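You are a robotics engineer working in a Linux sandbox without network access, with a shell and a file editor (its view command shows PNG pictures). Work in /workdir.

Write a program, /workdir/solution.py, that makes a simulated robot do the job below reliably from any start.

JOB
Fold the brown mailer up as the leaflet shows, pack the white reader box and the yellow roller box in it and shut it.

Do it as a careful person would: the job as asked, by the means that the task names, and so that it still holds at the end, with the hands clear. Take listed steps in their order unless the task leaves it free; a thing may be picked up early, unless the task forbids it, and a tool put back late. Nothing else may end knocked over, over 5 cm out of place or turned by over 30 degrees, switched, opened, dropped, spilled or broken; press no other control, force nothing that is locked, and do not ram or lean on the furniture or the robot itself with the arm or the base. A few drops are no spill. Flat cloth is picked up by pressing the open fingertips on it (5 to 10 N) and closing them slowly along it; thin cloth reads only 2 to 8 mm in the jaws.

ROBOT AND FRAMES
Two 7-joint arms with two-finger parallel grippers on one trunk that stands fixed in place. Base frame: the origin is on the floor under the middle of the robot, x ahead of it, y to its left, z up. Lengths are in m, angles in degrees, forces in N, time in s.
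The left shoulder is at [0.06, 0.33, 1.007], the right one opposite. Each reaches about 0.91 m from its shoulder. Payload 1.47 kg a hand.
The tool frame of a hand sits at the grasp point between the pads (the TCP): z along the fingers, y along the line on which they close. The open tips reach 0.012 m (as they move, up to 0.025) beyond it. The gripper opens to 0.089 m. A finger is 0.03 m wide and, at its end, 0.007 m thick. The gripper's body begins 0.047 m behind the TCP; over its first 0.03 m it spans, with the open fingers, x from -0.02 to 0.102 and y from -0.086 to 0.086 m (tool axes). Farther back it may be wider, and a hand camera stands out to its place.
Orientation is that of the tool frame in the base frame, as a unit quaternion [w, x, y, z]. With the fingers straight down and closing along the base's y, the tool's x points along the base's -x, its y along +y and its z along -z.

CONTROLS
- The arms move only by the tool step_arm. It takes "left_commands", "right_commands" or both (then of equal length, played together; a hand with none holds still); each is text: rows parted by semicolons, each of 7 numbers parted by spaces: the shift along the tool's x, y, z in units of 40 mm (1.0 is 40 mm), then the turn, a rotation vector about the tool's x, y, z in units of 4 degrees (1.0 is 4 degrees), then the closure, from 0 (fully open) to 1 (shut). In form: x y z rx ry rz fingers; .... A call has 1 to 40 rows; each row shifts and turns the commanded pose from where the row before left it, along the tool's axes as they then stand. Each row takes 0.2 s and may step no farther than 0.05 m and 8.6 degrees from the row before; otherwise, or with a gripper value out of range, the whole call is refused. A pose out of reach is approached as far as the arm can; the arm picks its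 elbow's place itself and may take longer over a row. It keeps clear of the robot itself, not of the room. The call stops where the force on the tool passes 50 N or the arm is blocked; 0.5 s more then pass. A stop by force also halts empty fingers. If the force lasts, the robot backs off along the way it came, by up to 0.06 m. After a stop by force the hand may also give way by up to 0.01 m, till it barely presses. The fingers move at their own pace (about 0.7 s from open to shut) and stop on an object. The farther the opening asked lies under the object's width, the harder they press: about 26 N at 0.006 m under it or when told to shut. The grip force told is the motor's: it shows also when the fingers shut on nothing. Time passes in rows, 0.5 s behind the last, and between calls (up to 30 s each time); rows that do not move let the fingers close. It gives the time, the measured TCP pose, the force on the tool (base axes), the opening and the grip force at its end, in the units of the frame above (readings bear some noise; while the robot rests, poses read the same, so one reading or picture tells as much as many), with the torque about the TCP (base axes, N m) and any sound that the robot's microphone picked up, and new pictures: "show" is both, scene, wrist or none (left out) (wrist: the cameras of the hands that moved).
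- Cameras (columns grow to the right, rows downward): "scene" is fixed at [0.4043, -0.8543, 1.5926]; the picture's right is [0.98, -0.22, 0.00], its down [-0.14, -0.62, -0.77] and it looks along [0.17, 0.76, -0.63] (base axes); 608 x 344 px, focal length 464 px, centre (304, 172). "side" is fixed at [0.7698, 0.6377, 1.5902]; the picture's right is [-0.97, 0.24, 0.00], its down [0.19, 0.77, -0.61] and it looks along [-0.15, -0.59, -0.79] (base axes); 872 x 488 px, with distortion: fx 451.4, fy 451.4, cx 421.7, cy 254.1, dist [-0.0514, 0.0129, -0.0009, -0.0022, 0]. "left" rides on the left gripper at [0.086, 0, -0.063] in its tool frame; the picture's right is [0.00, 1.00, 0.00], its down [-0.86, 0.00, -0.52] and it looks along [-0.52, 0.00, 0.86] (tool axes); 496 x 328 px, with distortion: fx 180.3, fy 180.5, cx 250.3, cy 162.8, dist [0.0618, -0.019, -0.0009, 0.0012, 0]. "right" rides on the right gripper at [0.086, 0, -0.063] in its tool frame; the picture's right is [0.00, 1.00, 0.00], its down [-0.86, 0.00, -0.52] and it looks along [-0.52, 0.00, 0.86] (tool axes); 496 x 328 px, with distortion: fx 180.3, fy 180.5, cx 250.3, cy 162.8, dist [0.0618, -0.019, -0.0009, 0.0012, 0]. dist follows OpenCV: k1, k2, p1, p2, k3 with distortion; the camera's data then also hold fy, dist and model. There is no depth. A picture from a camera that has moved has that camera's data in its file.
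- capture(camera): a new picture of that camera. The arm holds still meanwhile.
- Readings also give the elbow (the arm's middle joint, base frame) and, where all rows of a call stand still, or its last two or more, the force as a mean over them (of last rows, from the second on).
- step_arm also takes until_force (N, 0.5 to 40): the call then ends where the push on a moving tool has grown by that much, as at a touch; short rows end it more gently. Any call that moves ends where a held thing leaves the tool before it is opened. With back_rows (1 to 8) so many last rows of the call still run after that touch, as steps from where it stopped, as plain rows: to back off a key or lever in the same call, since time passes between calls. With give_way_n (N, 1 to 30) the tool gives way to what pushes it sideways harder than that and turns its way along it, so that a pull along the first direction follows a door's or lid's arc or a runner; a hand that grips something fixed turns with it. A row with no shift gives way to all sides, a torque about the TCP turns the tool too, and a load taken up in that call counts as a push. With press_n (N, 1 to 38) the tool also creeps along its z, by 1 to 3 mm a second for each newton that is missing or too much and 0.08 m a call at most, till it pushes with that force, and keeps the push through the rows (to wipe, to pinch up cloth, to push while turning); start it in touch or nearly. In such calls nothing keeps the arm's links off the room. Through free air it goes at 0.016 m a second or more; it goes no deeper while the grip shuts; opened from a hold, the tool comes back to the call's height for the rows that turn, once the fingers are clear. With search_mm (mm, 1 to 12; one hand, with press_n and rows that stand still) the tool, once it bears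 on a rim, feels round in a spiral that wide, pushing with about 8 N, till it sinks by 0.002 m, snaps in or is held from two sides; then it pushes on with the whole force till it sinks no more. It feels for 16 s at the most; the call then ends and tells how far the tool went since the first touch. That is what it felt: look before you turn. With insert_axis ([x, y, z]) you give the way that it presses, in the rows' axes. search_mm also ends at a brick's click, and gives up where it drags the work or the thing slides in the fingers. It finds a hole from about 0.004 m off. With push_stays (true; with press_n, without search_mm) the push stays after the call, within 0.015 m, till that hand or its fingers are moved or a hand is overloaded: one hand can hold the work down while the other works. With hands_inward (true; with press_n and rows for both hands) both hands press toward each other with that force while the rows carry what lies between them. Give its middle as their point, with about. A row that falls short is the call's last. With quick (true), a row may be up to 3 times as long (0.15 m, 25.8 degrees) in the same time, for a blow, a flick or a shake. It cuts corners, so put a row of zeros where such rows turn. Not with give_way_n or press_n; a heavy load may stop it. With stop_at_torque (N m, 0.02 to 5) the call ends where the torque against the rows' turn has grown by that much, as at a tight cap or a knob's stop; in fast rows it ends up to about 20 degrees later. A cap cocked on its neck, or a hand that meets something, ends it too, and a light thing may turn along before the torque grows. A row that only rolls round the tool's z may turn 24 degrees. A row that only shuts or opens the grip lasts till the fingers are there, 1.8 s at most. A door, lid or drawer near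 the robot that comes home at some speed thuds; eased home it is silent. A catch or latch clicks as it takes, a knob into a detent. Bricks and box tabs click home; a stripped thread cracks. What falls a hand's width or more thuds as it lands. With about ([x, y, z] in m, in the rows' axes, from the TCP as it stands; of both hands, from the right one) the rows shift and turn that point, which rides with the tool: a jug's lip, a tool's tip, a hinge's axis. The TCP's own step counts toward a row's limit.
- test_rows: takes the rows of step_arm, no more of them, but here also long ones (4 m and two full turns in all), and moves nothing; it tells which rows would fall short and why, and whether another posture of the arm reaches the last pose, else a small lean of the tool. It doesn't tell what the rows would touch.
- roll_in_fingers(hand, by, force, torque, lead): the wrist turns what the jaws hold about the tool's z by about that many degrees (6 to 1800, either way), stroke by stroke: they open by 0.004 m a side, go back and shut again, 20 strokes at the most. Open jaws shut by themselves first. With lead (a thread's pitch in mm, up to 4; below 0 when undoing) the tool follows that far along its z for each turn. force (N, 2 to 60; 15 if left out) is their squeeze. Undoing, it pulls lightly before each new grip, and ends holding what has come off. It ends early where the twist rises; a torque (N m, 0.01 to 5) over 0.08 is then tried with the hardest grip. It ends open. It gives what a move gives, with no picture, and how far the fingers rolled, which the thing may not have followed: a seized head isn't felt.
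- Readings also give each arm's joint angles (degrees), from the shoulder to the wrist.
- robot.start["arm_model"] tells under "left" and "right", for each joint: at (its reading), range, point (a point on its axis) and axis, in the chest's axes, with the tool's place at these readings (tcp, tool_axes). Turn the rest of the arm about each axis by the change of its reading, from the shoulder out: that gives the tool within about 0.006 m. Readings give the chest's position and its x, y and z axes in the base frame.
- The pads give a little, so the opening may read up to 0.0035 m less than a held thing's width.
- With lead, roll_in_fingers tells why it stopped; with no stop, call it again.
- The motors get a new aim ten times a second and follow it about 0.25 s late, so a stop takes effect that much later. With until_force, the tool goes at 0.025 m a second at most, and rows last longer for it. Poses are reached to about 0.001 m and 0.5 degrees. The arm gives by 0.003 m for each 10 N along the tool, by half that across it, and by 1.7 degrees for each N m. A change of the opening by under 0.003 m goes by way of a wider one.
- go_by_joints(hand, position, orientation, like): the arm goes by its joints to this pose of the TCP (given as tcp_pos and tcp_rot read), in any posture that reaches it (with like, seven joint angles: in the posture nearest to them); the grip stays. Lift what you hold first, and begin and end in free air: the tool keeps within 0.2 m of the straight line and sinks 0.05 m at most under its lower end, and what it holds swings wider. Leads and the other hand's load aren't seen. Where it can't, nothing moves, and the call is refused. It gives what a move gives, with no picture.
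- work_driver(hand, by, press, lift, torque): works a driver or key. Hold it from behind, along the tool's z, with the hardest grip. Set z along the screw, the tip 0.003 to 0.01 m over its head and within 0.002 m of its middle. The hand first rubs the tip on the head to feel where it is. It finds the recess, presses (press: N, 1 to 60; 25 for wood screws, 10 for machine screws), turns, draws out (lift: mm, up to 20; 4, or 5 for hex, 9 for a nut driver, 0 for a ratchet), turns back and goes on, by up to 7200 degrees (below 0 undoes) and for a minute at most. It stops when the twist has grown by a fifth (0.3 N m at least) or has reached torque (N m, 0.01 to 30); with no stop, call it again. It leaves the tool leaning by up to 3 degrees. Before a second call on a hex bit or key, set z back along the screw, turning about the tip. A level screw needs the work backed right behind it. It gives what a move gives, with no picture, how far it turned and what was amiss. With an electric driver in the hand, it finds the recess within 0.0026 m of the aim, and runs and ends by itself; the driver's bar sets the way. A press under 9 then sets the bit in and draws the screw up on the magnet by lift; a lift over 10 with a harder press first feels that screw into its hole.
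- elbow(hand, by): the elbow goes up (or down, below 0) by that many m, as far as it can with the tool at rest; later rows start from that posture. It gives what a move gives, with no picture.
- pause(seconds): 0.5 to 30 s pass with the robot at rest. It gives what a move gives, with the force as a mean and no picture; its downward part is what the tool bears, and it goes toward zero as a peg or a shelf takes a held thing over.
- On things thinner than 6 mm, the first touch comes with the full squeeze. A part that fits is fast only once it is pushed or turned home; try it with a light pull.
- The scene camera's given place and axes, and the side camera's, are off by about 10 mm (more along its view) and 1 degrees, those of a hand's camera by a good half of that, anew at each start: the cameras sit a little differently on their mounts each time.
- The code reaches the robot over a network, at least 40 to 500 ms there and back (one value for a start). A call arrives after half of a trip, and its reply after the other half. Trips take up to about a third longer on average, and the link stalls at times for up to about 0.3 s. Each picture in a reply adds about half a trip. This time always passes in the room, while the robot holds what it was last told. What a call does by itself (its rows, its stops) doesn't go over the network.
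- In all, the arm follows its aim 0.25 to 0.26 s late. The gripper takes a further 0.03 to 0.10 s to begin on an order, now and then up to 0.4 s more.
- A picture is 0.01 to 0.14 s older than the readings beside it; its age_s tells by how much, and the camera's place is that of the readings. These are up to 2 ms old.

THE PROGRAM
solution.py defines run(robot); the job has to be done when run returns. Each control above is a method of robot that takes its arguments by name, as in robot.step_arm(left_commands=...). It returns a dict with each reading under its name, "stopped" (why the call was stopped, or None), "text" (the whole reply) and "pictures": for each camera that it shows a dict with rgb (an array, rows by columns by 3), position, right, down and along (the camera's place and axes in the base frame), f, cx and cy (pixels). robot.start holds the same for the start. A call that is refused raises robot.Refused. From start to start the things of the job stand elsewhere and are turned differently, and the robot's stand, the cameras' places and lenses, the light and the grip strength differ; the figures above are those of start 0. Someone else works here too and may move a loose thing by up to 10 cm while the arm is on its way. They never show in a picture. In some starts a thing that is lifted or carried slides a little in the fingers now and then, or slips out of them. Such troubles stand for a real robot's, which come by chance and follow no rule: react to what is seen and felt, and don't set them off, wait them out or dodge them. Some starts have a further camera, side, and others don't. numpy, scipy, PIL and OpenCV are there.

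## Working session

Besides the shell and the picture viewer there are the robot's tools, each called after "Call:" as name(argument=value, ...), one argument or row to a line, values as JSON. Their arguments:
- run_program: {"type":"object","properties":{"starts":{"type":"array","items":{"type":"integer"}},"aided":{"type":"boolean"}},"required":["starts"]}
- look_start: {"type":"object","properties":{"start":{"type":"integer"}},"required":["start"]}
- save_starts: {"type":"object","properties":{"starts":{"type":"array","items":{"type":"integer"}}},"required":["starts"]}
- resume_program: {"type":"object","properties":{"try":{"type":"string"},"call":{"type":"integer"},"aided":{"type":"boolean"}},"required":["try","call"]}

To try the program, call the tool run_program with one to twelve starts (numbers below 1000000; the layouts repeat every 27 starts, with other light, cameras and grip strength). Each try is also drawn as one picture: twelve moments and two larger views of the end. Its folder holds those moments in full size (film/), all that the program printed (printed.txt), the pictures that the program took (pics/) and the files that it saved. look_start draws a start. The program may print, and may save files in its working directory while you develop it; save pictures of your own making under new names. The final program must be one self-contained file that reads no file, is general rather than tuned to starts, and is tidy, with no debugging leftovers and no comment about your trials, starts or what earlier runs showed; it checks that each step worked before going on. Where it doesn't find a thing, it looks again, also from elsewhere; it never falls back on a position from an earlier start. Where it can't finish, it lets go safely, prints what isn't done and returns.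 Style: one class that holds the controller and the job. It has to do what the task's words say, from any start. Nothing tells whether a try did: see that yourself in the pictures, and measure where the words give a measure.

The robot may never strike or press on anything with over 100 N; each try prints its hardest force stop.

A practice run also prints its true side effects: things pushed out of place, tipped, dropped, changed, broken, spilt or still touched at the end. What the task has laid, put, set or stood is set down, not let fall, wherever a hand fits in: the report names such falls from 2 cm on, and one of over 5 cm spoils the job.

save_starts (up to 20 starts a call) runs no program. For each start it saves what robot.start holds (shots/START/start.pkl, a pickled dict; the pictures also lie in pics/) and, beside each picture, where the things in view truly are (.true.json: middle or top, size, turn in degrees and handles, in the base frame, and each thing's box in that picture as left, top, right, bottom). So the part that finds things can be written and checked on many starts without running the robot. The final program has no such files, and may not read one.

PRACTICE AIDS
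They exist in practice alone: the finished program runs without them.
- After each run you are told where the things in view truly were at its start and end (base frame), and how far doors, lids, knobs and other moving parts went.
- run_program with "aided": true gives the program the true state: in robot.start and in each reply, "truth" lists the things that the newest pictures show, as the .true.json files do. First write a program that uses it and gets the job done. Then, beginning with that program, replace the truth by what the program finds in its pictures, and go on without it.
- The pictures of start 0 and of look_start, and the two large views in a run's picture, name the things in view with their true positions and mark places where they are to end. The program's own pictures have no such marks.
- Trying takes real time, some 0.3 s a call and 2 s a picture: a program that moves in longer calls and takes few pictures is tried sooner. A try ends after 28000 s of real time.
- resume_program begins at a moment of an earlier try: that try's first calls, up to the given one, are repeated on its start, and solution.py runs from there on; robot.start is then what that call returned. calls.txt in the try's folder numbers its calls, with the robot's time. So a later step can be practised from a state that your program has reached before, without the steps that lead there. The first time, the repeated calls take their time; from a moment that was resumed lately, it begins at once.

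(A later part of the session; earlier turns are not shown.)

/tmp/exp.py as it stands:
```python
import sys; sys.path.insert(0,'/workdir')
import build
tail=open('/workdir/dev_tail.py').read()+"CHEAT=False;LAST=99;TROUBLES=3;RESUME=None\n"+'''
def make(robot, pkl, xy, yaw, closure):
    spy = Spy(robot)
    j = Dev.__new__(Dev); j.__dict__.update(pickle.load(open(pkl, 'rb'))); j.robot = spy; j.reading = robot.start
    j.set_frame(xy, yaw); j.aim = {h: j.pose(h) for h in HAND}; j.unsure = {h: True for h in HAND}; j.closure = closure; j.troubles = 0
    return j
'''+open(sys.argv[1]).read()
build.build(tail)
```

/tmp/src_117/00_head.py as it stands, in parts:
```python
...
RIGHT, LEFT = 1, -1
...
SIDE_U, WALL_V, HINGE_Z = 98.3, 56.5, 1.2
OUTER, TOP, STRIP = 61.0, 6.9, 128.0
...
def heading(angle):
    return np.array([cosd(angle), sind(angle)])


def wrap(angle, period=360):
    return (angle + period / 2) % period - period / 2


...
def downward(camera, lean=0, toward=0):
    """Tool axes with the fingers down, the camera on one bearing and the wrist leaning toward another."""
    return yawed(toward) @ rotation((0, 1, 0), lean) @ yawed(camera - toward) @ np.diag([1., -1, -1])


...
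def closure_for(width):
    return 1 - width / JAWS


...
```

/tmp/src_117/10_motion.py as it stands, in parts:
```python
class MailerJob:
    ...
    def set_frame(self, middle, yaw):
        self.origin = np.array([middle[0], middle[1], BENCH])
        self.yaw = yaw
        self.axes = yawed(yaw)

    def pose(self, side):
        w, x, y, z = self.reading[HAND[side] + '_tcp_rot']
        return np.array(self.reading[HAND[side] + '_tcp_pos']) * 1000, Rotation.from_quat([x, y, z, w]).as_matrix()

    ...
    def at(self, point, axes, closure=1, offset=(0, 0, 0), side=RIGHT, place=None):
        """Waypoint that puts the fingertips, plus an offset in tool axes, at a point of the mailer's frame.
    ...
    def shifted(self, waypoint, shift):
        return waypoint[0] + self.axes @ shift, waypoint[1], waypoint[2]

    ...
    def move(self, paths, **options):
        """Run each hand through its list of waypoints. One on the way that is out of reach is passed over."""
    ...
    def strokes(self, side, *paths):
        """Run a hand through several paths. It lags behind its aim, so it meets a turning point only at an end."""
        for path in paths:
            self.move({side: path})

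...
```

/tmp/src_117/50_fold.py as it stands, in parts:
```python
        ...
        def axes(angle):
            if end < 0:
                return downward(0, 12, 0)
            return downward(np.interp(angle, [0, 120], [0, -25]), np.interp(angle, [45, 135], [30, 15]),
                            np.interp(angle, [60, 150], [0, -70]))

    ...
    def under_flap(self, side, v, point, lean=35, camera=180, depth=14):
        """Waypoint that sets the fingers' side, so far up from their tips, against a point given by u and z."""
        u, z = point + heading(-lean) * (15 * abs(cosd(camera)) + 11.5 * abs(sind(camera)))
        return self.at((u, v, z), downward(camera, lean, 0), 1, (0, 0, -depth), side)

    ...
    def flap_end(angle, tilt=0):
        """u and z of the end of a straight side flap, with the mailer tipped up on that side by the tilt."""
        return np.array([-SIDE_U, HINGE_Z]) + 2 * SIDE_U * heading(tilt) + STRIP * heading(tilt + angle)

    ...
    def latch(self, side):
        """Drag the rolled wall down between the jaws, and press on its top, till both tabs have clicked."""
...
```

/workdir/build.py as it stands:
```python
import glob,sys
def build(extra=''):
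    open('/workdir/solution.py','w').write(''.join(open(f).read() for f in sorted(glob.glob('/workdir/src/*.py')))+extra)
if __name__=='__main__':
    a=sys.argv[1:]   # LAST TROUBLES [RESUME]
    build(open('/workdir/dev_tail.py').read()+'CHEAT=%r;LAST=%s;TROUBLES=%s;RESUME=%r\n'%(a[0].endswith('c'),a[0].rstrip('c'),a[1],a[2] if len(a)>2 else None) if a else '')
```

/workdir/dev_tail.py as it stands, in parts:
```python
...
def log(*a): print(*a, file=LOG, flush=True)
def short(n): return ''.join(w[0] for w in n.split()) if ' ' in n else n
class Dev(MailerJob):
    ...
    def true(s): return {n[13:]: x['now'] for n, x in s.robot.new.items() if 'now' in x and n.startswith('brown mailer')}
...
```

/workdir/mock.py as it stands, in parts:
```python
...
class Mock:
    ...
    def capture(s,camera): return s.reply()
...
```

```bash
cd /workdir; sed -n 195,245p runs/117_start3028/calls.txt | tr '\n' ';'; echo; sed -n 195,245p runs/117_start3029/calls.txt | tr '\n' ';'; echo; python - <<'E'
from PIL import Image
ims=[Image.open('runs/117_start3028/pics/%s.png'%n) for n in ('216_right','217_left','221_right','222_left','246_right','247_left','250_right','251_left')]
W,H=ims[0].size
o=Image.new('RGB',(W*4,H*2))
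for i,m in enumerate(ims): o.paste(m,((i%4)*W,(i//4)*H))
o.save('/tmp/m.png')
E
cat src/90_run.py; cat src/10_motion.py
```

```text
195 373.4 s step_arm;196 375.3 s step_arm;197 376.6 s step_arm;198 379.3 s step_arm;199 381.9 s step_arm;200 383.4 s step_arm;201 385.3 s step_arm;202 386.4 s step_arm;203 388.7 s step_arm;204 390.3 s step_arm;205 392.6 s step_arm;206 394.6 s step_arm;207 396.7 s step_arm;208 399.1 s step_arm;209 401.1 s go_by_joints;210 403.0 s go_by_joints;211 403.2 s capture;212 403.5 s capture;213 408.4 s go_by_joints;214 412.8 s go_by_joints;215 413.0 s capture;216 413.3 s capture;217 417.5 s step_arm;218 420.2 s step_arm;219 421.8 s step_arm;220 422.0 s capture;221 422.3 s capture;222 426.4 s step_arm;223 428.0 s step_arm;224 428.9 s step_arm;225 430.1 s step_arm;226 431.0 s step_arm;227 432.3 s step_arm;228 434.0 s step_arm;229 435.7 s step_arm;230 437.4 s step_arm;231 439.0 s step_arm;232 440.8 s step_arm;233 442.5 s step_arm;234 444.2 s step_arm;235 445.9 s step_arm;236 447.4 s step_arm;237 448.9 s step_arm;238 450.5 s step_arm;239 452.0 s step_arm;240 453.5 s step_arm;241 455.2 s step_arm;242 457.1 s go_by_joints;243 461.3 s go_by_joints;244 461.5 s capture;245 461.7 s capture;
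195 388.0 s step_arm;196 388.1 s capture;197 388.4 s capture;198 390.7 s go_by_joints;199 392.4 s step_arm;200 392.6 s capture;201 392.8 s capture;202 394.5 s step_arm;203 402.5 s step_arm;204 405.0 s step_arm;205 407.6 s step_arm;206 409.9 s step_arm;207 411.4 s step_arm;208 413.3 s step_arm;209 414.4 s step_arm;210 417.0 s step_arm;211 418.9 s step_arm;212 419.9 s step_arm;213 421.4 s step_arm;214 422.6 s go_by_joints;215 422.7 s capture;216 423.0 s capture;217 426.5 s step_arm;218 428.4 s step_arm;219 430.8 s step_arm;220 432.7 s step_arm;221 434.6 s go_by_joints;222 437.0 s step_arm;223 437.2 s capture;224 437.4 s capture;225 439.1 s step_arm;226 448.2 s step_arm;227 450.6 s step_arm;228 453.3 s step_arm;229 455.4 s step_arm;230 457.2 s step_arm;231 458.5 s step_arm;232 461.2 s step_arm;233 463.8 s step_arm;234 464.8 s step_arm;235 466.7 s step_arm;236 468.2 s step_arm;237 469.6 s step_arm;238 471.2 s step_arm;239 472.3 s step_arm;240 474.1 s step_arm;241 477.5 s step_arm;242 477.7 s capture;243 486.6 s step_arm;244 488.1 s step_arm;245 489.9 s step_arm;

    # ---------------------------------------------------------------- the job

    def stages(self):
        return [
            ('place the blank', self.place_blank),
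            ('fold up the front wall', self.fold_front_wall),
            ('start the back crease', self.start_back_crease),
            ('fold up the back wall', self.fold_back_wall),
            ('fold in the right ears', self.fold_ears, RIGHT),
            ('fold in the left ears', self.fold_ears, LEFT),
            ('raise the left side flap', self.raise_side, LEFT),
            ('raise the right side flap', self.raise_side, RIGHT),
            ('stand the walls upright', self.square_walls),
            ('roll in the right wall', self.roll_right_side),
            ('roll in the left wall', self.roll_left_side),
            *(('pack the ' + name, self.pack, name) for name in GOODS),
            ('fold the tuck flap', self.fold_tuck_flap),
            ('fold the right wing', self.fold_wing, RIGHT),
            ('fold the left wing', self.fold_wing, LEFT),
            ('shut the lid', self.shut_lid),
        ]

    def let_go(self):
        """Take both hands off the work and up to their stations. A hand that is hindered gets a second turn."""
        at_work = set(HAND)
        for side in 2 * sorted(HAND, key=lambda side: self.holds[side] is not None):
            try:
                if side in at_work:
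                    self.release(side)
                    at_work.remove(side)
            except (RuntimeError, self.robot.Refused) as trouble:
                print('While letting go:', trouble)
        if self.angle['right inner wall'] < 60:
            for name in PANELS:
                self.angle[name] = min([self.angle[name]] + [rest for end, rest in RESTS.items() if name.endswith(end)])

    def attempt(self, what, stage, *arguments):
        """Carry out a stage; after a mishap let go and begin it again. Tells whether it has worked."""
        for mishaps in range(4):
            self.mishaps = mishaps
            try:
                stage(*arguments)
                return True
            except (RuntimeError, self.robot.Refused) as trouble:
                print('Trying to %s: %s' % (what, trouble))
                self.let_go()
        return False

    def run(self):
        stages = self.stages()
        for index, stage in enumerate(stages):
            if not self.attempt(*stage):
                print('Not done:', ', '.join(stage[0] for stage in stages[index:]))
                return
        print('The mailer is folded, packed and shut.')


def run(robot):
    MailerJob(robot).run()


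class MailerJob:
    """Controller of both arms and the steps of the job. A step that goes wrong raises RuntimeError."""

    def __init__(self, robot):
        self.robot = robot
        self.reading = robot.start
        self.arms = robot.start['arm_model']
        self.chest = np.array(robot.start['chest position']) * 1000
        self.aim = {side: self.pose(side) for side in HAND}
        self.unsure = {side: False for side in HAND}
        self.closure = {side: 0.0 for side in HAND}
        self.mount = {hand: np.zeros(6) for hand in HAND.values()}
        self.casts = {hand: [] for hand in HAND.values()}
        self.holds = {side: None for side in HAND}
        self.clicks = self.mishaps = 0
        self.angle = {name: 0.0 for name in PANELS}
        self.boxes = {name: None for name in GOODS}
        self.blocked = self.reserved = np.zeros(self.bench_grid(5).shape[:2], bool)
        self.set_frame((450, 0), -90)

    # ---------------------------------------------------------------- frames and readings

    def set_frame(self, middle, yaw):
        self.origin = np.array([middle[0], middle[1], BENCH])
        self.yaw = yaw
        self.axes = yawed(yaw)

    def pose(self, side):
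        w, x, y, z = self.reading[HAND[side] + '_tcp_rot']
        return np.array(self.reading[HAND[side] + '_tcp_pos']) * 1000, Rotation.from_quat([x, y, z, w]).as_matrix()

    def opening(self, side):
        return self.reading[HAND[side] + '_opening'] * 1000

    def force(self, side):
        return self.axes.T @ self.reading[HAND[side] + '_force']

    def tip(self, side, offset=(0, 0, 0)):
        """Measured place of the fingertips in the mailer's frame."""
        position, axes = self.pose(side)
        reach = tip_reach(closure_for(self.opening(side)))
        return self.axes.T @ (position + axes @ (np.array(offset) + [0, 0, reach]) - self.origin)

    def at(self, point, axes, closure=1, offset=(0, 0, 0), side=RIGHT, place=None):
        """Waypoint that puts the fingertips, plus an offset in tool axes, at a point of the mailer's frame.

        With side LEFT everything is mirrored, so that one description serves both halves.
        With a place (x, y and yaw) the mailer is thought to lie there."""
        x, y, yaw = (*self.origin[:2], self.yaw) if place is None else place
        frame, flip = yawed(yaw) @ np.diag([side, 1, 1]), np.diag([1, side, 1])
        axes = frame @ axes @ flip
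        reach = flip @ offset + [0, 0, tip_reach(closure)]
        return (x, y, BENCH) + frame @ point - axes @ reach, axes, closure

    def here(self, side, shift=(0, 0, 0), closure=None):
        """The hand's present aim, shifted in the mailer's frame."""
        position, axes = self.aim[side]
        return position + self.axes @ shift, axes, self.closure[side] if closure is None else closure

    def shifted(self, waypoint, shift):
        return waypoint[0] + self.axes @ shift, waypoint[1], waypoint[2]

    def turned(self, waypoint, point, axis, angle):
        """The waypoint turned about a line of the mailer's frame."""
        turn = rotation(self.axes @ axis, angle)
        pivot = self.origin + self.axes @ point
        return pivot + turn @ (waypoint[0] - pivot), turn @ waypoint[1], waypoint[2]

    # ---------------------------------------------------------------- arm model

    def chain(self, side, joints):
        """TCP, tool axes, and a point and the direction of each joint's axis."""
        arm = self.arms[HAND[side]]
        turn, shift, points, directions = np.eye(3), np.zeros(3), [], []
        for point, axis, rest, joint in zip(arm['point'], arm['axis'], arm['at'], joints):
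            point, axis = np.array(point) * 1000 + self.chest, np.array(axis) / np.linalg.norm(axis)
            points.append(turn @ point + shift)
            directions.append(turn @ axis)
            step = rotation(axis, joint - rest)
            shift, turn = shift + turn @ (point - step @ point), turn @ step
        tcp = turn @ (np.array(arm['tcp']) * 1000 + self.chest) + shift
        return tcp, turn @ np.array(arm['tool_axes']).T, np.array(points), np.array(directions)

    def shoulder(self, side):
        return np.array(self.arms[HAND[side]]['point'][0]) * 1000 + self.chest

    def outward(self, side):
        """Level direction from the shoulder to the hand."""
        way = (self.aim[side][0] - self.shoulder(side)) * (1, 1, 0)
        return way / np.linalg.norm(way)

    def posture(self, side, waypoint):
        """Joint angles for a waypoint with the elbow up and the wrist bent down, and by how much they miss it."""
        arm = self.arms[HAND[side]]
        low, high = np.array(arm['range']).T + [[3], [-3]]
        low[5] = 0
        toward = waypoint[0] - self.shoulder(side)
        bearing = np.sign(arm['axis'][0][2]) * np.degrees(np.arctan2(toward[1], toward[0]))
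        best = None
        for roll in (0, -115, 115):
            joints = np.array([bearing, 25, 0, 90, 0, 55, roll], float)
            for step in range(30):
                tcp, axes, points, directions = self.chain(side, joints)
                error = np.r_[waypoint[0] - tcp, 200 * Rotation.from_matrix(waypoint[1] @ axes.T).as_rotvec()]
                jacobian = np.vstack([np.cross(directions, tcp - points).T, 200 * directions.T])
                jacobian[:, 2] = 0
                change = np.degrees(np.linalg.solve(jacobian.T @ jacobian + 100 * np.eye(7), jacobian.T @ error))
                joints = np.clip(joints + change * min(1, 25 / (np.abs(change).max() + 1e-9)), low, high)
                if np.abs(change).max() < 0.02:
                    break
            miss = np.linalg.norm(error)
            if best is None or miss < best[1]:
                best = joints, miss
            if miss < 0.5:
                break
        return best

    # ---------------------------------------------------------------- motion

    def note(self, reading):
        self.reading = reading
        self.clicks += sum(line.count('click') for line in reading['text'].split('\n') if line.startswith('heard'))

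    def rows(self, paths):
        """Rows of step_arm that take the hands through their waypoints in step, and the waypoint that each leads to."""
        rows, goals = {side: [] for side in paths}, []
        now = {side: self.aim[side] for side in paths}
        for index in range(max(map(len, paths.values()))):
            goal = {side: path[min(index, len(path) - 1)] for side, path in paths.items()}
            shift = {side: goal[side][0] - now[side][0] for side in paths}
            turn = {side: Rotation.from_matrix(now[side][1].T @ goal[side][1]).as_rotvec(degrees=True)
                    for side in paths}
            count = 1
            for side in paths:
                rolls = np.linalg.norm(turn[side][:2]) < 1e-4 and np.linalg.norm(shift[side]) < 1e-4
                need = max(np.linalg.norm(shift[side]) / 40, np.linalg.norm(turn[side]) / (23.5 if rolls else 8.5))
                count = max(count, int(np.ceil(need - 1e-6)))
            for side in paths:
                axes = now[side][1]
                for _ in range(count):
                    row = [*(axes.T @ shift[side] / count / 40), *(turn[side] / count / 4), goal[side][2]]
                    rows[side].append(' '.join('%.5f' % number for number in row))
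                    axes = axes @ Rotation.from_rotvec(turn[side] / count, degrees=True).as_matrix()
            now = goal
            goals += [index] * count
        return rows, goals

    def move(self, paths, **options):
        """Run each hand through its list of waypoints. One on the way that is out of reach is passed over."""
        rows, goals = self.rows(paths)
        for first in range(0, len(goals), 40):
            commands = {HAND[side] + '_commands': ';'.join(lines[first:first + 40]) for side, lines in rows.items()}
            self.note(self.robot.step_arm(**commands, **options))
            stopped, short = self.reading['stopped'], re.search(r'out of reach\D*(\d+)', self.reading['text'])
            if stopped or short:
                break
        for side, path in paths.items():
            position, axes = self.pose(side)
            push = np.array(self.reading[HAND[side] + '_force'])
            self.closure[side] = path[-1][2]
            if stopped or short or 'press_n' in options:
                strain = push / ARM_STIFFNESS + ARM_SHOVE * push[2] * self.outward(side)
                self.aim[side], self.unsure[side] = (position - strain, axes), True
            elif self.unsure[side] and np.linalg.norm(push) < 2:
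                self.aim[side], self.unsure[side] = (position, axes), False
            else:
                self.aim[side] = path[-1][:2]
        if stopped and 'held thing left' in stopped:
            self.move({side: self.rest_of(side, path) for side, path in paths.items()}, **options)
        elif stopped and 'until_force' not in options:
            raise RuntimeError('the arm was stopped: ' + stopped)
        elif short and not stopped:
            following = goals[first + int(short.group(1)) - 1] + 1
            if following <= goals[-1]:
                self.move({side: path[following:] or path[-1:] for side, path in paths.items()}, **options)
            elif any(np.linalg.norm(path[-1][0] - self.aim[side][0]) > 35 for side, path in paths.items()):
                raise RuntimeError('the arm cannot reach far enough')

    def strokes(self, side, *paths):
        """Run a hand through several paths. It lags behind its aim, so it meets a turning point only at an end."""
        for path in paths:
            self.move({side: path})

    def rest_of(self, side, path):
        """The part of a path that lies ahead of the hand."""
        distances = [np.linalg.norm(waypoint[0] - self.aim[side][0]) for waypoint in path]
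        return path[int(np.argmin(distances)):]

    def swing(self, side, waypoint):
        """Go to a waypoint in free air by the joints, which also unwinds the wrist."""
        x, y, z, w = Rotation.from_matrix(waypoint[1]).as_quat()
        try:
            self.note(self.robot.go_by_joints(hand=HAND[side], position=(waypoint[0] / 1000).tolist(),
                                              orientation=[float(w), float(x), float(y), float(z)],
                                              like=self.posture(side, waypoint)[0].tolist()))
        except self.robot.Refused as refusal:
            raise RuntimeError('the %s arm found no way: %s' % (HAND[side], refusal))
        self.aim[side], self.unsure[side] = self.pose(side), False
        if self.reading['stopped']:
            raise RuntimeError('the arm was stopped: ' + self.reading['stopped'])

    def push(self, side, newtons, direction, waypoints, **options):
        """Creep in a direction of the mailer's frame till the hand pushes with that force."""
        axis = self.aim[side][1].T @ self.axes @ direction
        self.move({side: waypoints}, press_n=newtons, insert_axis=axis.tolist(), **options)

    def press(self, side, newtons, rows=6, want=None):
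        """Press down and stay so. A pressing arm also shoves away from its shoulder, which is made up for.

        With want, the sideways force on the hand is then trimmed to that."""
        trim = -ARM_SHOVE * newtons * self.axes.T @ self.outward(side)
        if want is not None:
            trim[:2] -= 0.5 * np.array(want)
        shares = np.interp(range(rows), [1, rows - 3], [0, 1])
        self.push(side, newtons, (0, 0, -1), [self.here(side, trim * share) for share in shares], push_stays=True)
        for _ in range(0 if want is None else 2):
            excess = self.force(side)[:2] - want
            if np.linalg.norm(excess) < 5:
                break
            self.push(side, newtons, (0, 0, -1), [self.here(side, np.r_[0.45 * excess, 0])] * 3, push_stays=True)

    def settle(self, side, height, offset=(0, 0, 0)):
        """Bring the fingertips to a height more exactly than a plain move does."""
        for _ in range(3):
            error = height - self.tip(side, offset)[2]
            if abs(error) < 0.25:
                break
            self.move({side: [self.here(side, (0, 0, error))]})
```

View /tmp/m.png

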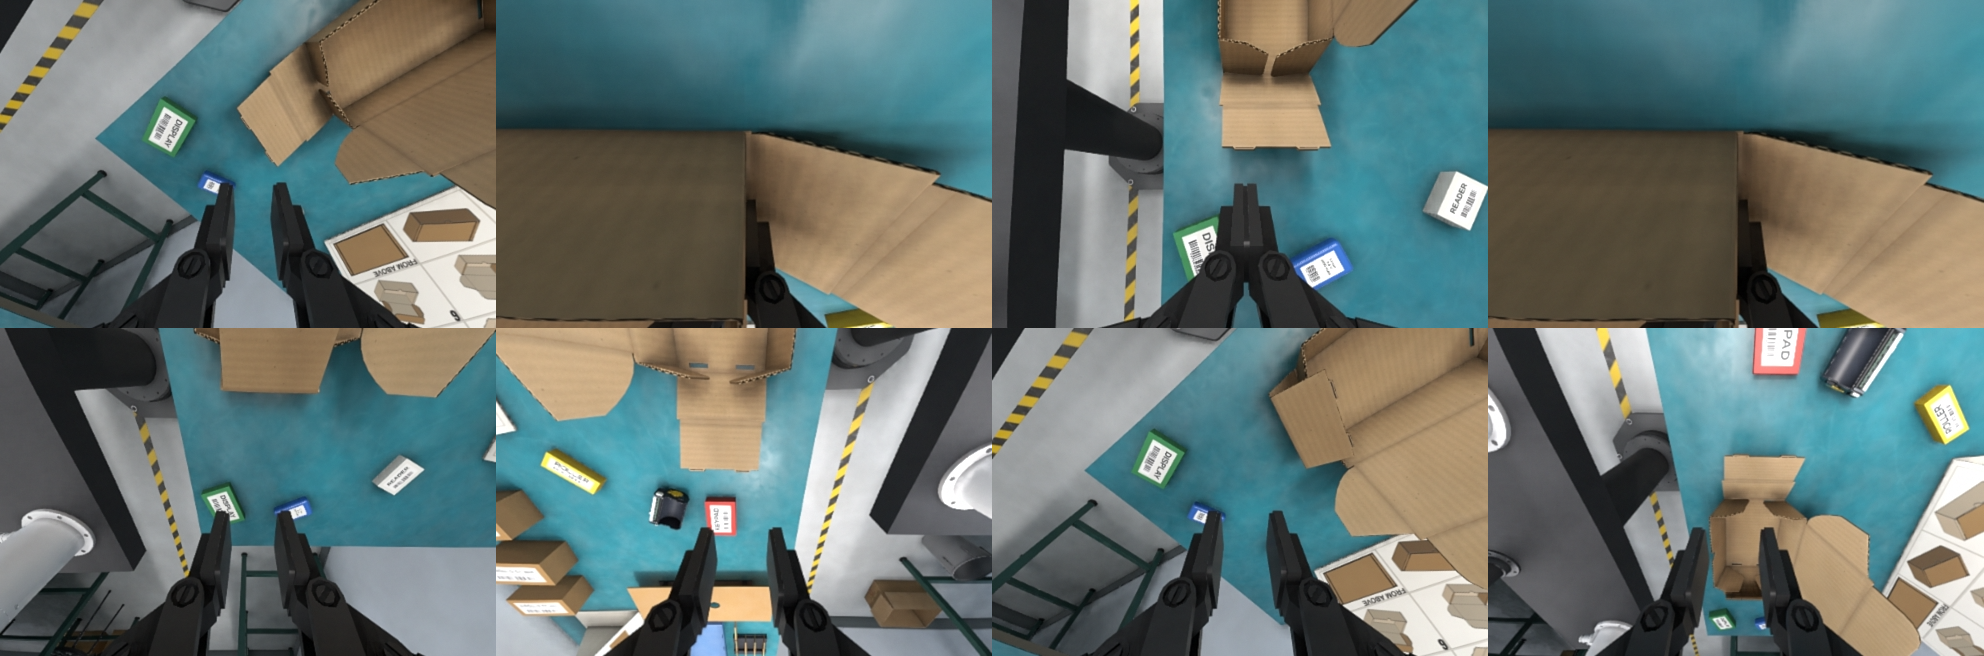

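```bash
cd /workdir; sed -n 172,212p runs/117_start3028/calls.txt | tr '\n' ';'; echo; ls runs/117_start3028/pics/*.json | sed -n 64,72p; cat runs/117_start3028/pics/221_right.json | head -c 600; echo; cat dev_tail.py | head -120; cat src/00_head.py
```

```text
172 328.0 s step_arm;173 329.7 s step_arm;174 335.0 s go_by_joints;175 337.8 s step_arm;176 338.0 s capture;177 338.3 s capture;178 341.3 s step_arm;179 342.3 s step_arm;180 344.2 s step_arm;181 345.7 s step_arm;182 348.3 s step_arm;183 350.2 s step_arm;184 350.4 s capture;185 350.6 s capture;186 352.9 s go_by_joints;187 354.6 s step_arm;188 354.8 s capture;189 355.1 s capture;190 356.7 s step_arm;191 364.7 s step_arm;192 367.2 s step_arm;193 369.9 s step_arm;194 372.5 s step_arm;195 373.4 s step_arm;196 375.3 s step_arm;197 376.6 s step_arm;198 379.3 s step_arm;199 381.9 s step_arm;200 383.4 s step_arm;201 385.3 s step_arm;202 386.4 s step_arm;203 388.7 s step_arm;204 390.3 s step_arm;205 392.6 s step_arm;206 394.6 s step_arm;207 396.7 s step_arm;208 399.1 s step_arm;209 401.1 s go_by_joints;210 403.0 s go_by_joints;211 403.2 s capture;212 403.5 s capture;
runs/117_start3028/pics/247_left.json
runs/117_start3028/pics/250_right.json
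runs/117_start3028/pics/251_left.json
runs/117_start3028/pics/256_right.json
runs/117_start3028/pics/257_left.json
runs/117_start3028/pics/282_right.json
runs/117_start3028/pics/283_left.json
runs/117_start3028/pics/286_right.json
runs/117_start3028/pics/287_left.json
{"position": [0.4498, -0.1548, 0.9891], "right": [0.9998, -0.0199, 0.003], "down": [-0.0196, -0.9972, -0.0716], "along": [0.0044, 0.0716, -0.9975], "f": 180.3, "cx": 250.3, "cy": 162.8, "fy": 180.5, "dist": [0.0618, -0.019, -0.0009, 0.0012, 0], "model": "radial", "age_s": 0.123}


# ---- development harness
import pickle, json, os, sys, time
np.set_printoptions(suppress=True, precision=1, linewidth=200)
class Quit(BaseException): pass
class Spy:
    def __init__(s, r): s.r = r; s.Refused = r.Refused; s.start = r.start; s.T = {}; s.new = {}
    def __getattr__(s, n):
        def f(**k):
            rep = getattr(s.r, n)(**k); t = rep.get('truth')
            if t is not None:
                for x in (t['things'] if isinstance(t, dict) else t): s.T[x['name']] = s.new[x['name']] = x
            return rep
        return f
LOG = open('log.txt', 'w'); RAW = open('raw.txt', 'w')
def log(*a): print(*a, file=LOG, flush=True)
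def short(n): return ''.join(w[0] for w in n.split()) if ' ' in n else n
class Dev(MailerJob):
    q = 0
    def where(s):
        f = sys._getframe(2)
        while f.f_code.co_name in ('move', 'push', 'press', 'settle', 'park', 'ready', 'check', 'carry', 'note', 'swing', 'strokes'): f = f.f_back
        return '%s:%d' % (f.f_code.co_name, f.f_lineno)
    def true(s): return {n[13:]: x['now'] for n, x in s.robot.new.items() if 'now' in x and n.startswith('brown mailer')}
    def note(s, r):
        super().note(r); w = s.where()
        ex = [l[:170] for l in r['text'].split('\n') if 'reach' in l or l.startswith('heard') or 'stopped' in l]
        log('%6.1f' % r['clock'], w, *[f'{HAND[h][0].upper()} {s.tip(h)} {s.opening(h):.0f} F{s.force(h)}' for h in HAND],
            'G%.0f,%.0f' % (r['right_grip_force'], r['left_grip_force']), ' '.join('%s%.0f' % (short(n), a) for n, a in s.true().items() if abs(a) > .5), *['\n   !! ' + e for e in ex])
        s.robot.new.clear(); print(r['clock'], w, r['text'], file=RAW, flush=True)
    def fit(s, *a, **k):
        r = super().fit(*a, **k); s.q = max(s.q, r[1]); return r
    def look(s, *f):
        w = s.where(); s.robot.new.clear(); before = s.state()
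        moved = False; s.q = 0
        try: moved = super().look(*f); return moved
        except RuntimeError:
            if not (CHEAT and s.robot.new): raise
            return False
        finally:
            m = s.robot.new.get('brown mailer'); T = s.true()
            e = 'no truth (%.1f %.1f %.1f)' % (*s.origin[:2], s.yaw) if m is None else 'err %s %.1f at %.0f %.0f %.1f tilt %s' % ((s.axes.T @ (s.origin - np.array(m['centre']) * 1000))[:2], wrap(s.yaw - m['yaw']), *s.origin[:2], s.yaw, m['tilt'])
            log('  LOOK', w, 'q%.2f' % s.q, e, ' '.join('%s%s%.0f/%s' % ('*' * (n in f), short(n), a, '%.0f' % T[n] if n in T else '') for n, a in s.angle.items() if n in f or (abs(a - T[n]) > 2 if n in T else False)))
            pickle.dump((before, s.state(), T, m, f, s.mount, s.reading['clock']), open('look_%05.1f.pkl' % s.reading['clock'], 'wb'))
            if CHEAT:
                if m is not None and m['tilt'] < 2 and (np.abs(s.origin[:2] - np.array(m['centre'][:2]) * 1000).max() > 3 or abs(wrap(s.yaw - m['yaw'])) > 1.6):
                    s.set_frame(np.array(m['centre'][:2]) * 1000, m['yaw']); log('   CHEAT pose')
                if m is not None and abs(s.angle['base'] - m['tilt']) > 4: s.angle['base'] = m['tilt']
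                for n in T:
                    if abs(s.angle[n] - T[n]) > 6: s.angle[n] = T[n]
    def find_box(s, n, v):
        b = super().find_box(n, v); t = s.robot.T.get(n, {}); log('  BOX', n, b, t.get('centre'), t.get('yaw')); return b
    def choose_grasp(s, b):
        r = super().choose_grasp(b); log('  GRASP', r); return r
    def plan_route(s, b, e):
        r = super().plan_route(b, e); log('  ROUTE', e, r[0], r[-1], len(r)); pickle.dump((b, e, r, s.state(), s.mount), open('route.pkl', 'wb')); return r
    def attempt(s, what, *a):
        i = [x[0] for x in s.stages()].index(what)
        if i < s.first: return True
        if i > LAST: raise Quit
        log('== STAGE', i, what, s.reading['clock'])
        pickle.dump({k: v for k, v in s.__dict__.items() if k not in ('robot', 'reading')} | dict(first=i), open('stage%d.pkl' % i, 'wb'))
        return super().attempt(what, *a)
    def let_go(s):
        log('== TROUBLE', repr(sys.exc_info()[1])); s.troubles += 1
        if s.troubles > TROUBLES: raise Quit
        super().let_go()
def run(robot):
    spy = Spy(robot)
    if RESUME:
        j = Dev.__new__(Dev); j.__dict__.update(pickle.load(open(RESUME, 'rb'))); j.robot = spy; j.reading = robot.start
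        if getattr(j, 'fresh', 0): j.aim = {h: j.pose(h) for h in HAND}; MailerJob.let_go(j)
    else:
        j = Dev(spy); j.first = 0
    j.troubles = 0
    try: j.run()
    except Quit: print('quit at', j.reading['clock'])
"""Fold a roll-end mailer, pack the reader box and the roller box in it and shut it.

Lengths are in mm and angles in degrees. The mailer's frame has its origin on the bench under the
middle of the base panel, u to the right, v toward the lid and z up. A waypoint is a tuple of the
TCP's position, the tool's axes (both in the robot's frame) and the closure of the jaws.
"""
import re

import cv2
import numpy as np
from scipy import ndimage, sparse
from scipy.sparse.csgraph import dijkstra
from scipy.spatial.transform import Rotation

BENCH = 740.0
BENCH_COLOUR = (58, 120, 133)
CARD = 3.0
JAWS = 88.9
AREA = ((120, 1000), (-620, 620))  # the part of the bench that is searched, in x and y
ARM_STIFFNESS = 2.4  # N per mm
ARM_SHOVE = 0.23  # mm per N that a hand which presses down strays away from its shoulder
RIGHT, LEFT = 1, -1
HAND = {RIGHT: 'right', LEFT: 'left'}

# Creases of the blank, and the heights and lengths that follow from them.
SIDE_U, WALL_V, HINGE_Z = 98.3, 56.5, 1.2
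OUTER, TOP, STRIP = 61.0, 6.9, 128.0
LID_Z, LID, WING_U, EAR_U = 62.0, 109.7, 86.6, 95.0
RIM_U, RIM_Z = 95.0, 63.5
RESTS = {'front wall': 74, 'back wall': 65, 'ear': 76, 'outer wall': 42}  # how far up they stay by themselves
EAR_GAIN = 1.1  # degrees that a wall rises for each mm that the tip of its ear goes down
LANDED = 5.4  # height of the fingertips on the ears when they stand on the base
NOTCH = (131.0, 129.0)  # where a finger fits loosely between a back ear and a wing
FARTHEST_WRIST = {RIGHT: (270, 228), LEFT: (-30, 176)}  # u and v of each wrist when its arm is most stretched
EASY_REACH = 680.0  # level distance from a shoulder to its wrist

# Outlines beside the blank over which the fingers pass low while they fold it.
ELBOW_ROOM = (((-255, -35), (255, -35), (255, 15), (-255, 15)),
              ((-90, 200), (125, 200), (125, 250), (90, 292), (-90, 292)),
              ((-165, -125), (165, -125), (165, 105), (-165, 105)))

# The things to pack: the colour of each, the share of it that the label leaves, how well a find must match
# (2 is perfect), its size, and its place in the mailer along u.
GOODS = {
    'white reader box': dict(colour='white', share=0.85, match=1.55, size=(56, 40, 18), u=27),
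    'yellow roller box': dict(colour='yellow', share=0.2, match=1.33, size=(78, 30, 18), u=-26),
}

# Ways to take a box, the best first: the wrist's lean toward the camera, its tilt across, and the jaws' skew.
# Only a hand that leans toward its camera fits under the raised lid.
GRASPS = ([(lean, tilt, skew) for skew in (0, 15, -15) for tilt in (0, 12, -12) for lean in (12, 20)]
          + [(lean, tilt, 0) for tilt in (0, 12, -12) for lean in (0, -15, -30)])

# Spheres that enclose a hand behind its fingers: middle in tool axes, and radius.
HAND_SPHERES = np.array([[90, 0, -78, 28], [0, 0, -100, 60], [0, 52, -50, 22], [0, -52, -50, 22], [0, 0, -200, 48]])
NARROW = (15, 0, 0)  # the narrow side of the fingertips, in tool axes

# Corners of the shut fingertips in tool axes, from the middle of their end.
FINGER_CORNERS = np.array([[x, side * y, -h] for x in (-15, 15) for side in (-1, 1)
                           for y, h in ((4.6, 0), (11.5, 7.5))])


def sind(angle):
    return np.sin(np.radians(angle))


def cosd(angle):
    return np.cos(np.radians(angle))


def heading(angle):
    return np.array([cosd(angle), sind(angle)])


def wrap(angle, period=360):
    return (angle + period / 2) % period - period / 2


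def rotation(axis, angle):
    """Matrix that turns about a unit axis."""
    x, y, z = axis
    cross = np.array([[0, -z, y], [z, 0, -x], [-y, x, 0]])
    return np.eye(3) + sind(angle) * cross + (1 - cosd(angle)) * cross @ cross


def yawed(angle):
    return rotation((0, 0, 1), angle)


def blend(first, second, share):
    """Axes part of the way from the first to the second."""
    return first @ Rotation.from_rotvec(share * Rotation.from_matrix(first.T @ second).as_rotvec()).as_matrix()


def downward(camera, lean=0, toward=0):
    """Tool axes with the fingers down, the camera on one bearing and the wrist leaning toward another."""
    return yawed(toward) @ rotation((0, 1, 0), lean) @ yawed(camera - toward) @ np.diag([1., -1, -1])


def sideways(wrist, camera):
    """Tool axes with the wrist in one direction from the fingers and the camera nearest to another."""
    z = -np.array(wrist, float) / np.linalg.norm(wrist)
    x = np.array(camera, float) - z * (z @ camera)
    x /= np.linalg.norm(x)
    return np.column_stack([x, np.cross(z, x), z])


def tip_reach(closure):
    """How far the fingertips stand out beyond the TCP."""
    return np.sqrt(55 ** 2 - (JAWS * (1 - closure) / 2 - 9) ** 2) - 30.04


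def closure_for(width):
    return 1 - width / JAWS


def touching(point, push, axes):
    """Place of the shut fingertips at which they just reach a card's face at the point."""
    push = np.array(push, float) / np.linalg.norm(push)
    return np.array(point, float) - push * (CARD / 2 + (FINGER_CORNERS @ axes.T @ push).max())


def swung(angle, radius):
    """Distance out from its crease and height of a point on the outer face of a raised wall."""
    return radius * cosd(angle) + 1.3 * sind(angle), HINGE_Z + radius * sind(angle) - 1.3 * cosd(angle)


def on_lid(angle, u, length, inward=0.0):
    """Point of the lid, tipped forward from upright by the angle: so far from its crease and off its middle plane."""
    return np.array([u, WALL_V - length * sind(angle) - inward * cosd(angle),
                     LID_Z + length * cosd(angle) - inward * sind(angle)])
```

```bash
cd /workdir; python build.py 9 0; grep -n "CHEAT=" solution.py
```

```text
1778:CHEAT=False;LAST=9;TROUBLES=0;RESUME=None
```

Call:
run_program(
  starts=[3028],
  aided=true,
)

```text
start 3028: the program ran to its end; ended at 316 s after 167 calls; force stops 1, the hardest at 50 N; side effects: spares front is still touched; spares right front ear is still touched; spares right back ear is still touched; picture: runs/118_start3028/film.png
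truly, at the start (base frame, m): brown mailer middle [0.514, 0.111, 0.741], turned -93.0 degrees; white reader box middle [0.703, -0.194, 0.749], turned 62.0 degrees; brown mailer inside top [0.518, 0.11, 0.743], turned -93.0 degrees; yellow roller box middle [0.736, 0.317, 0.749], turned 137.0 degrees; cover sheet middle [0.56, 0.67, 0.776], turned 0.0 degrees; sheet rest middle [0.56, 0.67, 0.757], turned 0.0 degrees; red keypad box middle [0.503, 0.412, 0.749], turned -91.0 degrees; blue battery middle [0.538, -0.269, 0.749], turned -64.0 degrees; short divider middle [0.4, 0.97, 0.756], turned -90.0 degrees; short divider middle [0.43, 0.97, 0.756], turned -90.0 degrees; green display box middle [0.405, -0.256, 0.749], turned -71.0 degrees
truly, at the end (base frame, m): brown mailer middle [0.491, 0.08, 0.742], turned -90.0 degrees; white reader box middle [0.703, -0.194, 0.749], turned 62.0 degrees; brown mailer inside top [0.495, 0.08, 0.743], turned -90.0 degrees; yellow roller box middle [0.736, 0.317, 0.749], turned 137.0 degrees; brown mailer right front ear middle [0.46, -0.015, 0.77], turned to 90.0 degrees (shut 90.0, open 0.0); brown mailer right outer wall middle [0.491, -0.042, 0.76], turned to 37.0 degrees (shut 90.0, open 0.0); brown mailer right back ear middle [0.525, -0.015, 0.774], turned to 90.2 degrees (shut 90.0, open 0.0); brown mailer front wall middle [0.435, 0.08, 0.772], turned to 92.2 degrees (shut 90.0, open 0.0); brown mailer left front ear middle [0.46, 0.176, 0.77], turned to 87.6 degrees (shut 90.0, open 0.0); brown mailer right wall top middle [0.49, -0.069, 0.781], turned to 1.2 degrees (shut 90.0, open 0.0); brown mailer right inner wall middle [0.49, -0.095, 0.802], turned to 1.3 degrees (shut 90.0, open 0.0); brown mailer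 left outer wall middle [0.491, 0.204, 0.759], turned to 34.6 degrees (shut 90.0, open 0.0); brown mailer left back ear middle [0.526, 0.181, 0.774], turned to 76.2 degrees (shut 90.0, open 0.0); brown mailer right lid wing middle [0.559, -0.029, 0.858], turned to 0.1 degrees (shut 90.0, open 0.0); brown mailer back wall middle [0.55, 0.08, 0.773], turned to 83.9 degrees (shut 90.0, open 0.0); brown mailer left wall top middle [0.491, 0.232, 0.779], turned to 1.2 degrees (shut 90.0, open 0.0)
truly, parts that move: brown mailer right inner wall turns from 90 (shut) to 0 (open) degrees: 0 at the start, 0 to 7.3 on the way, 1.3 at the end; brown mailer right wall top turns from 90 (shut) to 0 (open) degrees: 0 at the start, 0 to 8.7 on the way, 1.2 at the end; brown mailer right outer wall turns from 90 (shut) to 0 (open) degrees: -0 at the start, -0 to 91.6 on the way, 37 at the end; brown mailer right front ear turns from 90 (shut) to 0 (open) degrees: -0 at the start, -17 to 147.2 on the way, 90 at the end; brown mailer right back ear turns from 90 (shut) to 0 (open) degrees: 0 at the start, -3.4 to 148.9 on the way, 90.2 at the end; brown mailer right lid wing turns from 90 (shut) to 0 (open) degrees: 0 at the start, 0 to 0.2 on the way, 0.1 at the end; brown mailer front wall turns from 90 (shut) to 0 (open) degrees: 0 at the start, 0 to 143.7 on the way, 92.2 at the end; brown mailer left front ear turns from 90 (shut) to 0 (open) degrees: -0 at the start, -17 to 145.5 on the way, 87.6 at the end
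Trying to stand the walls upright: the arm was stopped: stopped in row 3 (right hand): the force on the tool passed its limit at 50 N (the readings are from after the stop); the commanded pose is now the measured one
quit at 315.2
```

```bash
cd /workdir; cp /tmp/sol_117.py solution.py; sed -n '/STAGE 8/,$p' runs/118_start3028/log.txt | cut -c1-260
```

```text
== STAGE 8 stand the walls upright 291.3
 294.7 square_walls:1226 R [200.8 -31.2 210.7] 0 F[ 0.1 -0.6 -0.7] L [-50.5 -62.3  18.4] 3 F[0.1 0.8 0.2] G23,25 fw74 lfe74 low42 lwt1 lbe76 riw1 liw1 bw60 rfe75 rwt1 row42 rbe76
 296.6 square_walls:1226 R [200.1 -29.7 210.3] 0 F[ 0.4 -0.2  0. ] L [-50.4 -62.2  18.4] 3 F[ 0.  -0.3 -0.4] G23,25 fw74 lfe74 low42 lwt1 lbe76 liw1 bw60 rfe75 riw1 row42 rbe76 rwt1
 298.9 square_walls:1228 R [100.8   4.9 109.8] 36 F[-0.5  0.7  0.4] L [-49.1 -55.9  19.9] 3 F[ 0.6  0.2 -0.1] G0,25 fw90 lfe84 low35 riw1 rwt1 rfe84 rbe76 lwt1 row37 lbe76 bw60
 300.6 square_walls:1230 R [100.8   4.7 109.9] 36 F[ 0.3 -0.3  0.6] L [-48.8 -55.8  18.2] 3 F[-0.1 -0.3 10.8] G0,25 fw90 lfe85 low35 riw1 rwt1 rbe76 rfe86 lwt1 row37 lbe76 bw60
  LOOK square_walls:1232 q0.87 err [-0.4  0.9] -0.0 at 492 80 -90.0 tilt 0 *bw61/60 lbe78/76 low42/35
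 304.2 straddle_ears:1180 R [91.1  5.5 32.7] 9 F[0.2 0.3 0.6] L [-50.8 -57.2  18.2] 3 F[1.3 0.3 8. ] G0,25 fw90 lfe85 low35 riw1 rwt1 rbe91 rfe91 lwt1 row37 lbe76 bw60
 305.1 straddle_ears:1183 R [92.   6.7 33.9] 9 F[0.9 0.6 0.2] L [-50.9 -57.2  18.2] 3 F[-0.1 -0.4  9.9] G0,25 rfe90 rbe90 row37 fw90 lfe85 rwt1 riw1 low35 lwt1 lbe76 bw60
 305.9 straddle_ears:1183 R [91.4  6.3 33. ] 9 F[ 0.1 -0.8 -0.4] L [-50.9 -57.3  18.2] 3 F[-0.7 -1.3 10.9] G1,25 rfe91 rbe91 row37 fw90 lfe85 rwt1 riw1 low35 lwt1 bw60 lbe76
 307.3 pinch_ears:1189 R [91.9  6.3 33.2] 3 F[1.8 0.3 0.5] L [-50.8 -57.3  18.1] 3 F[0.9 0.7 9.7] G25,25 rfe94 row37 rbe94 fw90 lfe85 rwt1 riw1 low35 lwt1 lbe76 bw60
 308.9 drag_ears:1200 R [90.6  6.3 32.9] 4 F[ 1.5  0.1 13.7] L [-50.9 -57.1  18.1] 3 F[0.6 1.5 9.5] G25,25 rfe95 rbe96 row37 fw91 lfe86 rwt1 riw1 low35 lwt1 bw60 lbe76
 310.6 drag_ears:1200 R [91.1  6.5 32.6] 3 F[ 1.5 -1.  26. ] L [-50.9 -57.1  18. ] 3 F[ 1.2  0.2 11. ] G25,25 rfe95 row37 rbe95 fw91 lfe86 rwt1 riw1 low35 lwt1 lbe76 bw60
 312.3 drag_ears:1200 R [93.5  5.4 28.7] 3 F[ 0.7 -1.7 29.8] L [-51.  -56.6  18. ] 3 F[1.8 3.1 8.5] G26,25 rfe92 row37 rbe92 fw92 lfe87 rwt1 riw1 low35 lwt1 lbe76 bw64
 314.0 drag_ears:1200 R [94.3  2.9 18.2] 3 F[ 1.6 -2.  29.7] L [-51.  -56.4  18. ] 3 F[ 1.4  5.1 10.4] G25,25 rfe91 row37 rbe91 fw92 lfe88 rwt1 riw1 low35 lbe76 lwt1 bw76
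 315.2 drag_ears:1200 R [94.7  1.  10.8] 3 F[-0.3 -1.  -0.3] L [-51.4 -57.3  17.9] 3 F[-0.3  0.5  0. ] G25,25 rfe90 row37 rbe90 fw92 lfe88 rwt1 riw1 low35 lbe76 bw84 lwt1 
   !! stopped in row 3 (right hand): the force on the tool passed its limit at 50 N (the readings are from after the stop); the commanded pose is now the measured one
== TROUBLE RuntimeError('the arm was stopped: stopped in row 3 (right hand): the force on the tool passed its limit at 50 N (the readings are from after the stop); the commanded pose is now the measured one')
```

```bash
cd /workdir; cat > /tmp/e1.py <<'E'
def frame_from(j, side, wp):
    pos, ax = j.pose(side)
    j.set_frame((0, 0), 0)
    p0, a0, _ = wp()
    R = ax @ a0.T
    yaw = np.degrees(np.arctan2(R[1, 0], R[0, 0]))
    j.set_frame((0, 0), yaw)
    p0, a0, _ = wp()
    j.set_frame((pos - p0)[:2], yaw)
    log('frame', j.origin, j.yaw, 'dz', (pos - p0)[2])
def run(robot):
    j = make(robot, '/workdir/runs/118_start3028/stage8.pkl', (492, 80), -90, {1: 1, -1: 1})
    self, side = j, RIGHT
    j.holds = {RIGHT: None, LEFT: 'ears'}
    def raising(angle):
        return self.under_flap(side, -30, self.flap_end(angle), np.interp(angle, [40, 80], [35, 0]),
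                               np.interp(angle, [60, 90], [180, 270]),
                               np.interp(angle, [10, 25, 50, 80], [9, 14, 14, 22]))
    def astride(point, width, gap, depth=0.0):
        return self.at((point[0], -30, point[1]), downward(-90), closure_for(width), (0, width / 2 + gap, -depth), side)
    def bending(angle, radius, width, gap, depth=0.0):
        point = np.array([SIDE_U, HINGE_Z + OUTER]) + radius * heading(90 + angle) + 1.25 * heading(angle)
        return astride(point, width, gap, depth)
    def folding(angle, radius):
        point = np.array([SIDE_U - TOP, HINGE_Z + OUTER]) + radius * heading(90 + angle) + 1.25 * heading(angle)
        return astride(point, 100 - point[0], 0)
    def closing(width, z):
        return self.at((100.5 - width / 2, -30, z), downward(-90), closure_for(width), side=side)
    best = None
    for start in np.arange(10, 30.1, 0.5):
        dz = abs(j.shifted(raising(start), (18, 0, 22))[0][2] - j.pose(RIGHT)[0][2])
        if best is None or dz < best[0]: best = dz, start
    start = best[1]; log('start', best)
    frame_from(j, RIGHT, lambda: j.shifted(raising(start), (18, 0, 22)))
    j.unsure[RIGHT] = False
    def peek():
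        for c in ('scene', 'side', 'right'): j.robot.capture(camera=c)
        m = j.robot.T['brown mailer']
        log('   TRUE', 'off', (j.axes.T @ (np.array(m['centre']) * 1000 - j.origin)), 'yaw %.1f' % wrap(m['yaw'] - j.yaw), 'tilt', m['tilt'], ' '.join('%s%.0f' % (short(n), a) for n, a in j.true().items() if abs(a) > .5))
    peek()
    self.move({side: [raising(angle) for angle in np.linspace(start, 90, 16)]}, until_force=14)
    self.clicks = 0
    self.strokes(side, [bending(angle, 47, 0, 11.5, 7.5) for angle in range(5, 46, 5)],
                 [bending(45 + 4.5 * step, 44 + step / 2, 6.5 * step, 6) for step in range(1, 11)],
                 [folding(angle, 48 if angle < 130 else 50) for angle in range(100, 141, 10)] + [closing(42, 20), closing(38, 11)],
                 [closing(*step) for step in ((31, 10), (26, 11), (21, 13), (17, 15), (13, 17), (10, 19))])
    peek()
    try: self.latch(side)
    except RuntimeError as e: log('TROUBLE', e)
    peek()
E
python /tmp/exp.py /tmp/e1.py
```

```text
(no output)
```

Call:
resume_program(
  try="117_start3028",
  call=190,
  aided=true,
)

```text
start 3028: the program ran to its end; ended at 389 s after 21 calls; force stops 0; side effects: spares is still touched; spares left front ear is still touched; spares left back ear is still touched; spares right inner is still touched; spares left side is still touched; picture: runs/119_start3028/film.png
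truly, at the start (base frame, m): brown mailer middle [0.514, 0.111, 0.741], turned -93.0 degrees; white reader box middle [0.703, -0.194, 0.749], turned 62.0 degrees; brown mailer inside top [0.518, 0.11, 0.743], turned -93.0 degrees; yellow roller box middle [0.736, 0.317, 0.749], turned 137.0 degrees; cover sheet middle [0.56, 0.67, 0.776], turned 0.0 degrees; sheet rest middle [0.56, 0.67, 0.757], turned 0.0 degrees; red keypad box middle [0.503, 0.412, 0.749], turned -91.0 degrees; blue battery middle [0.538, -0.269, 0.749], turned -64.0 degrees; short divider middle [0.4, 0.97, 0.756], turned -90.0 degrees; short divider middle [0.43, 0.97, 0.756], turned -90.0 degrees; green display box middle [0.405, -0.256, 0.749], turned -71.0 degrees
truly, at the end (base frame, m): brown mailer middle [0.485, 0.071, 0.741], turned -91.0 degrees; white reader box middle [0.703, -0.194, 0.749], turned 62.0 degrees; brown mailer inside top [0.489, 0.071, 0.743], turned -91.0 degrees; yellow roller box middle [0.736, 0.317, 0.749], turned 137.0 degrees; brown mailer left front ear middle [0.456, 0.166, 0.77], turned to 92.1 degrees (shut 90.0, open 0.0); brown mailer left back ear middle [0.519, 0.164, 0.771], turned to 92.2 degrees (shut 90.0, open 0.0); brown mailer left outer wall middle [0.488, 0.197, 0.755], turned to 25.6 degrees (shut 90.0, open 0.0); brown mailer right inner wall middle [0.483, -0.032, 0.801], turned to 80.7 degrees (shut 90.0, open 0.0); brown mailer right wall top middle [0.483, -0.062, 0.795], turned to 38.9 degrees (shut 90.0, open 0.0); brown mailer left wall top middle [0.488, 0.228, 0.769], turned to 1.1 degrees (shut 90.0, open 0.0); brown mailer right outer wall middle [0.483, -0.045, 0.767], turned to 54.8 degrees (shut 90.0, open 0.0); brown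 mailer right back ear middle [0.516, -0.026, 0.771], turned to 86.1 degrees (shut 90.0, open 0.0); brown mailer left inner wall middle [0.489, 0.257, 0.785], turned to 1.2 degrees (shut 90.0, open 0.0); brown mailer right lid wing middle [0.542, -0.039, 0.858], turned to 0.2 degrees (shut 90.0, open 0.0); brown mailer front wall middle [0.43, 0.072, 0.772], turned to 91.4 degrees (shut 90.0, open 0.0); brown mailer left lid wing middle [0.546, 0.179, 0.858], turned to 0.7 degrees (shut 90.0, open 0.0)
truly, parts that move: brown mailer right inner wall turns from 90 (shut) to 0 (open) degrees: 0 at the start, 0 to 110.8 on the way, 80.7 at the end; brown mailer right wall top turns from 90 (shut) to 0 (open) degrees: 0 at the start, 0 to 73.3 on the way, 38.9 at the end; brown mailer right outer wall turns from 90 (shut) to 0 (open) degrees: -0 at the start, -0 to 90.9 on the way, 54.8 at the end; brown mailer right front ear turns from 90 (shut) to 0 (open) degrees: -0 at the start, -15.1 to 145.3 on the way, 87.9 at the end; brown mailer right back ear turns from 90 (shut) to 0 (open) degrees: 0 at the start, -3.7 to 148.3 on the way, 86.1 at the end; brown mailer right lid wing turns from 90 (shut) to 0 (open) degrees: 0 at the start, 0 to 0.2 on the way, 0.2 at the end; brown mailer front wall turns from 90 (shut) to 0 (open) degrees: 0 at the start, 0 to 143.1 on the way, 91.4 at the end; brown mailer left front ear turns from 90 (shut) to 0 (open) degrees: -0 at the start, -15.1 to 147.5 on the way, 92.1 at the end
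```

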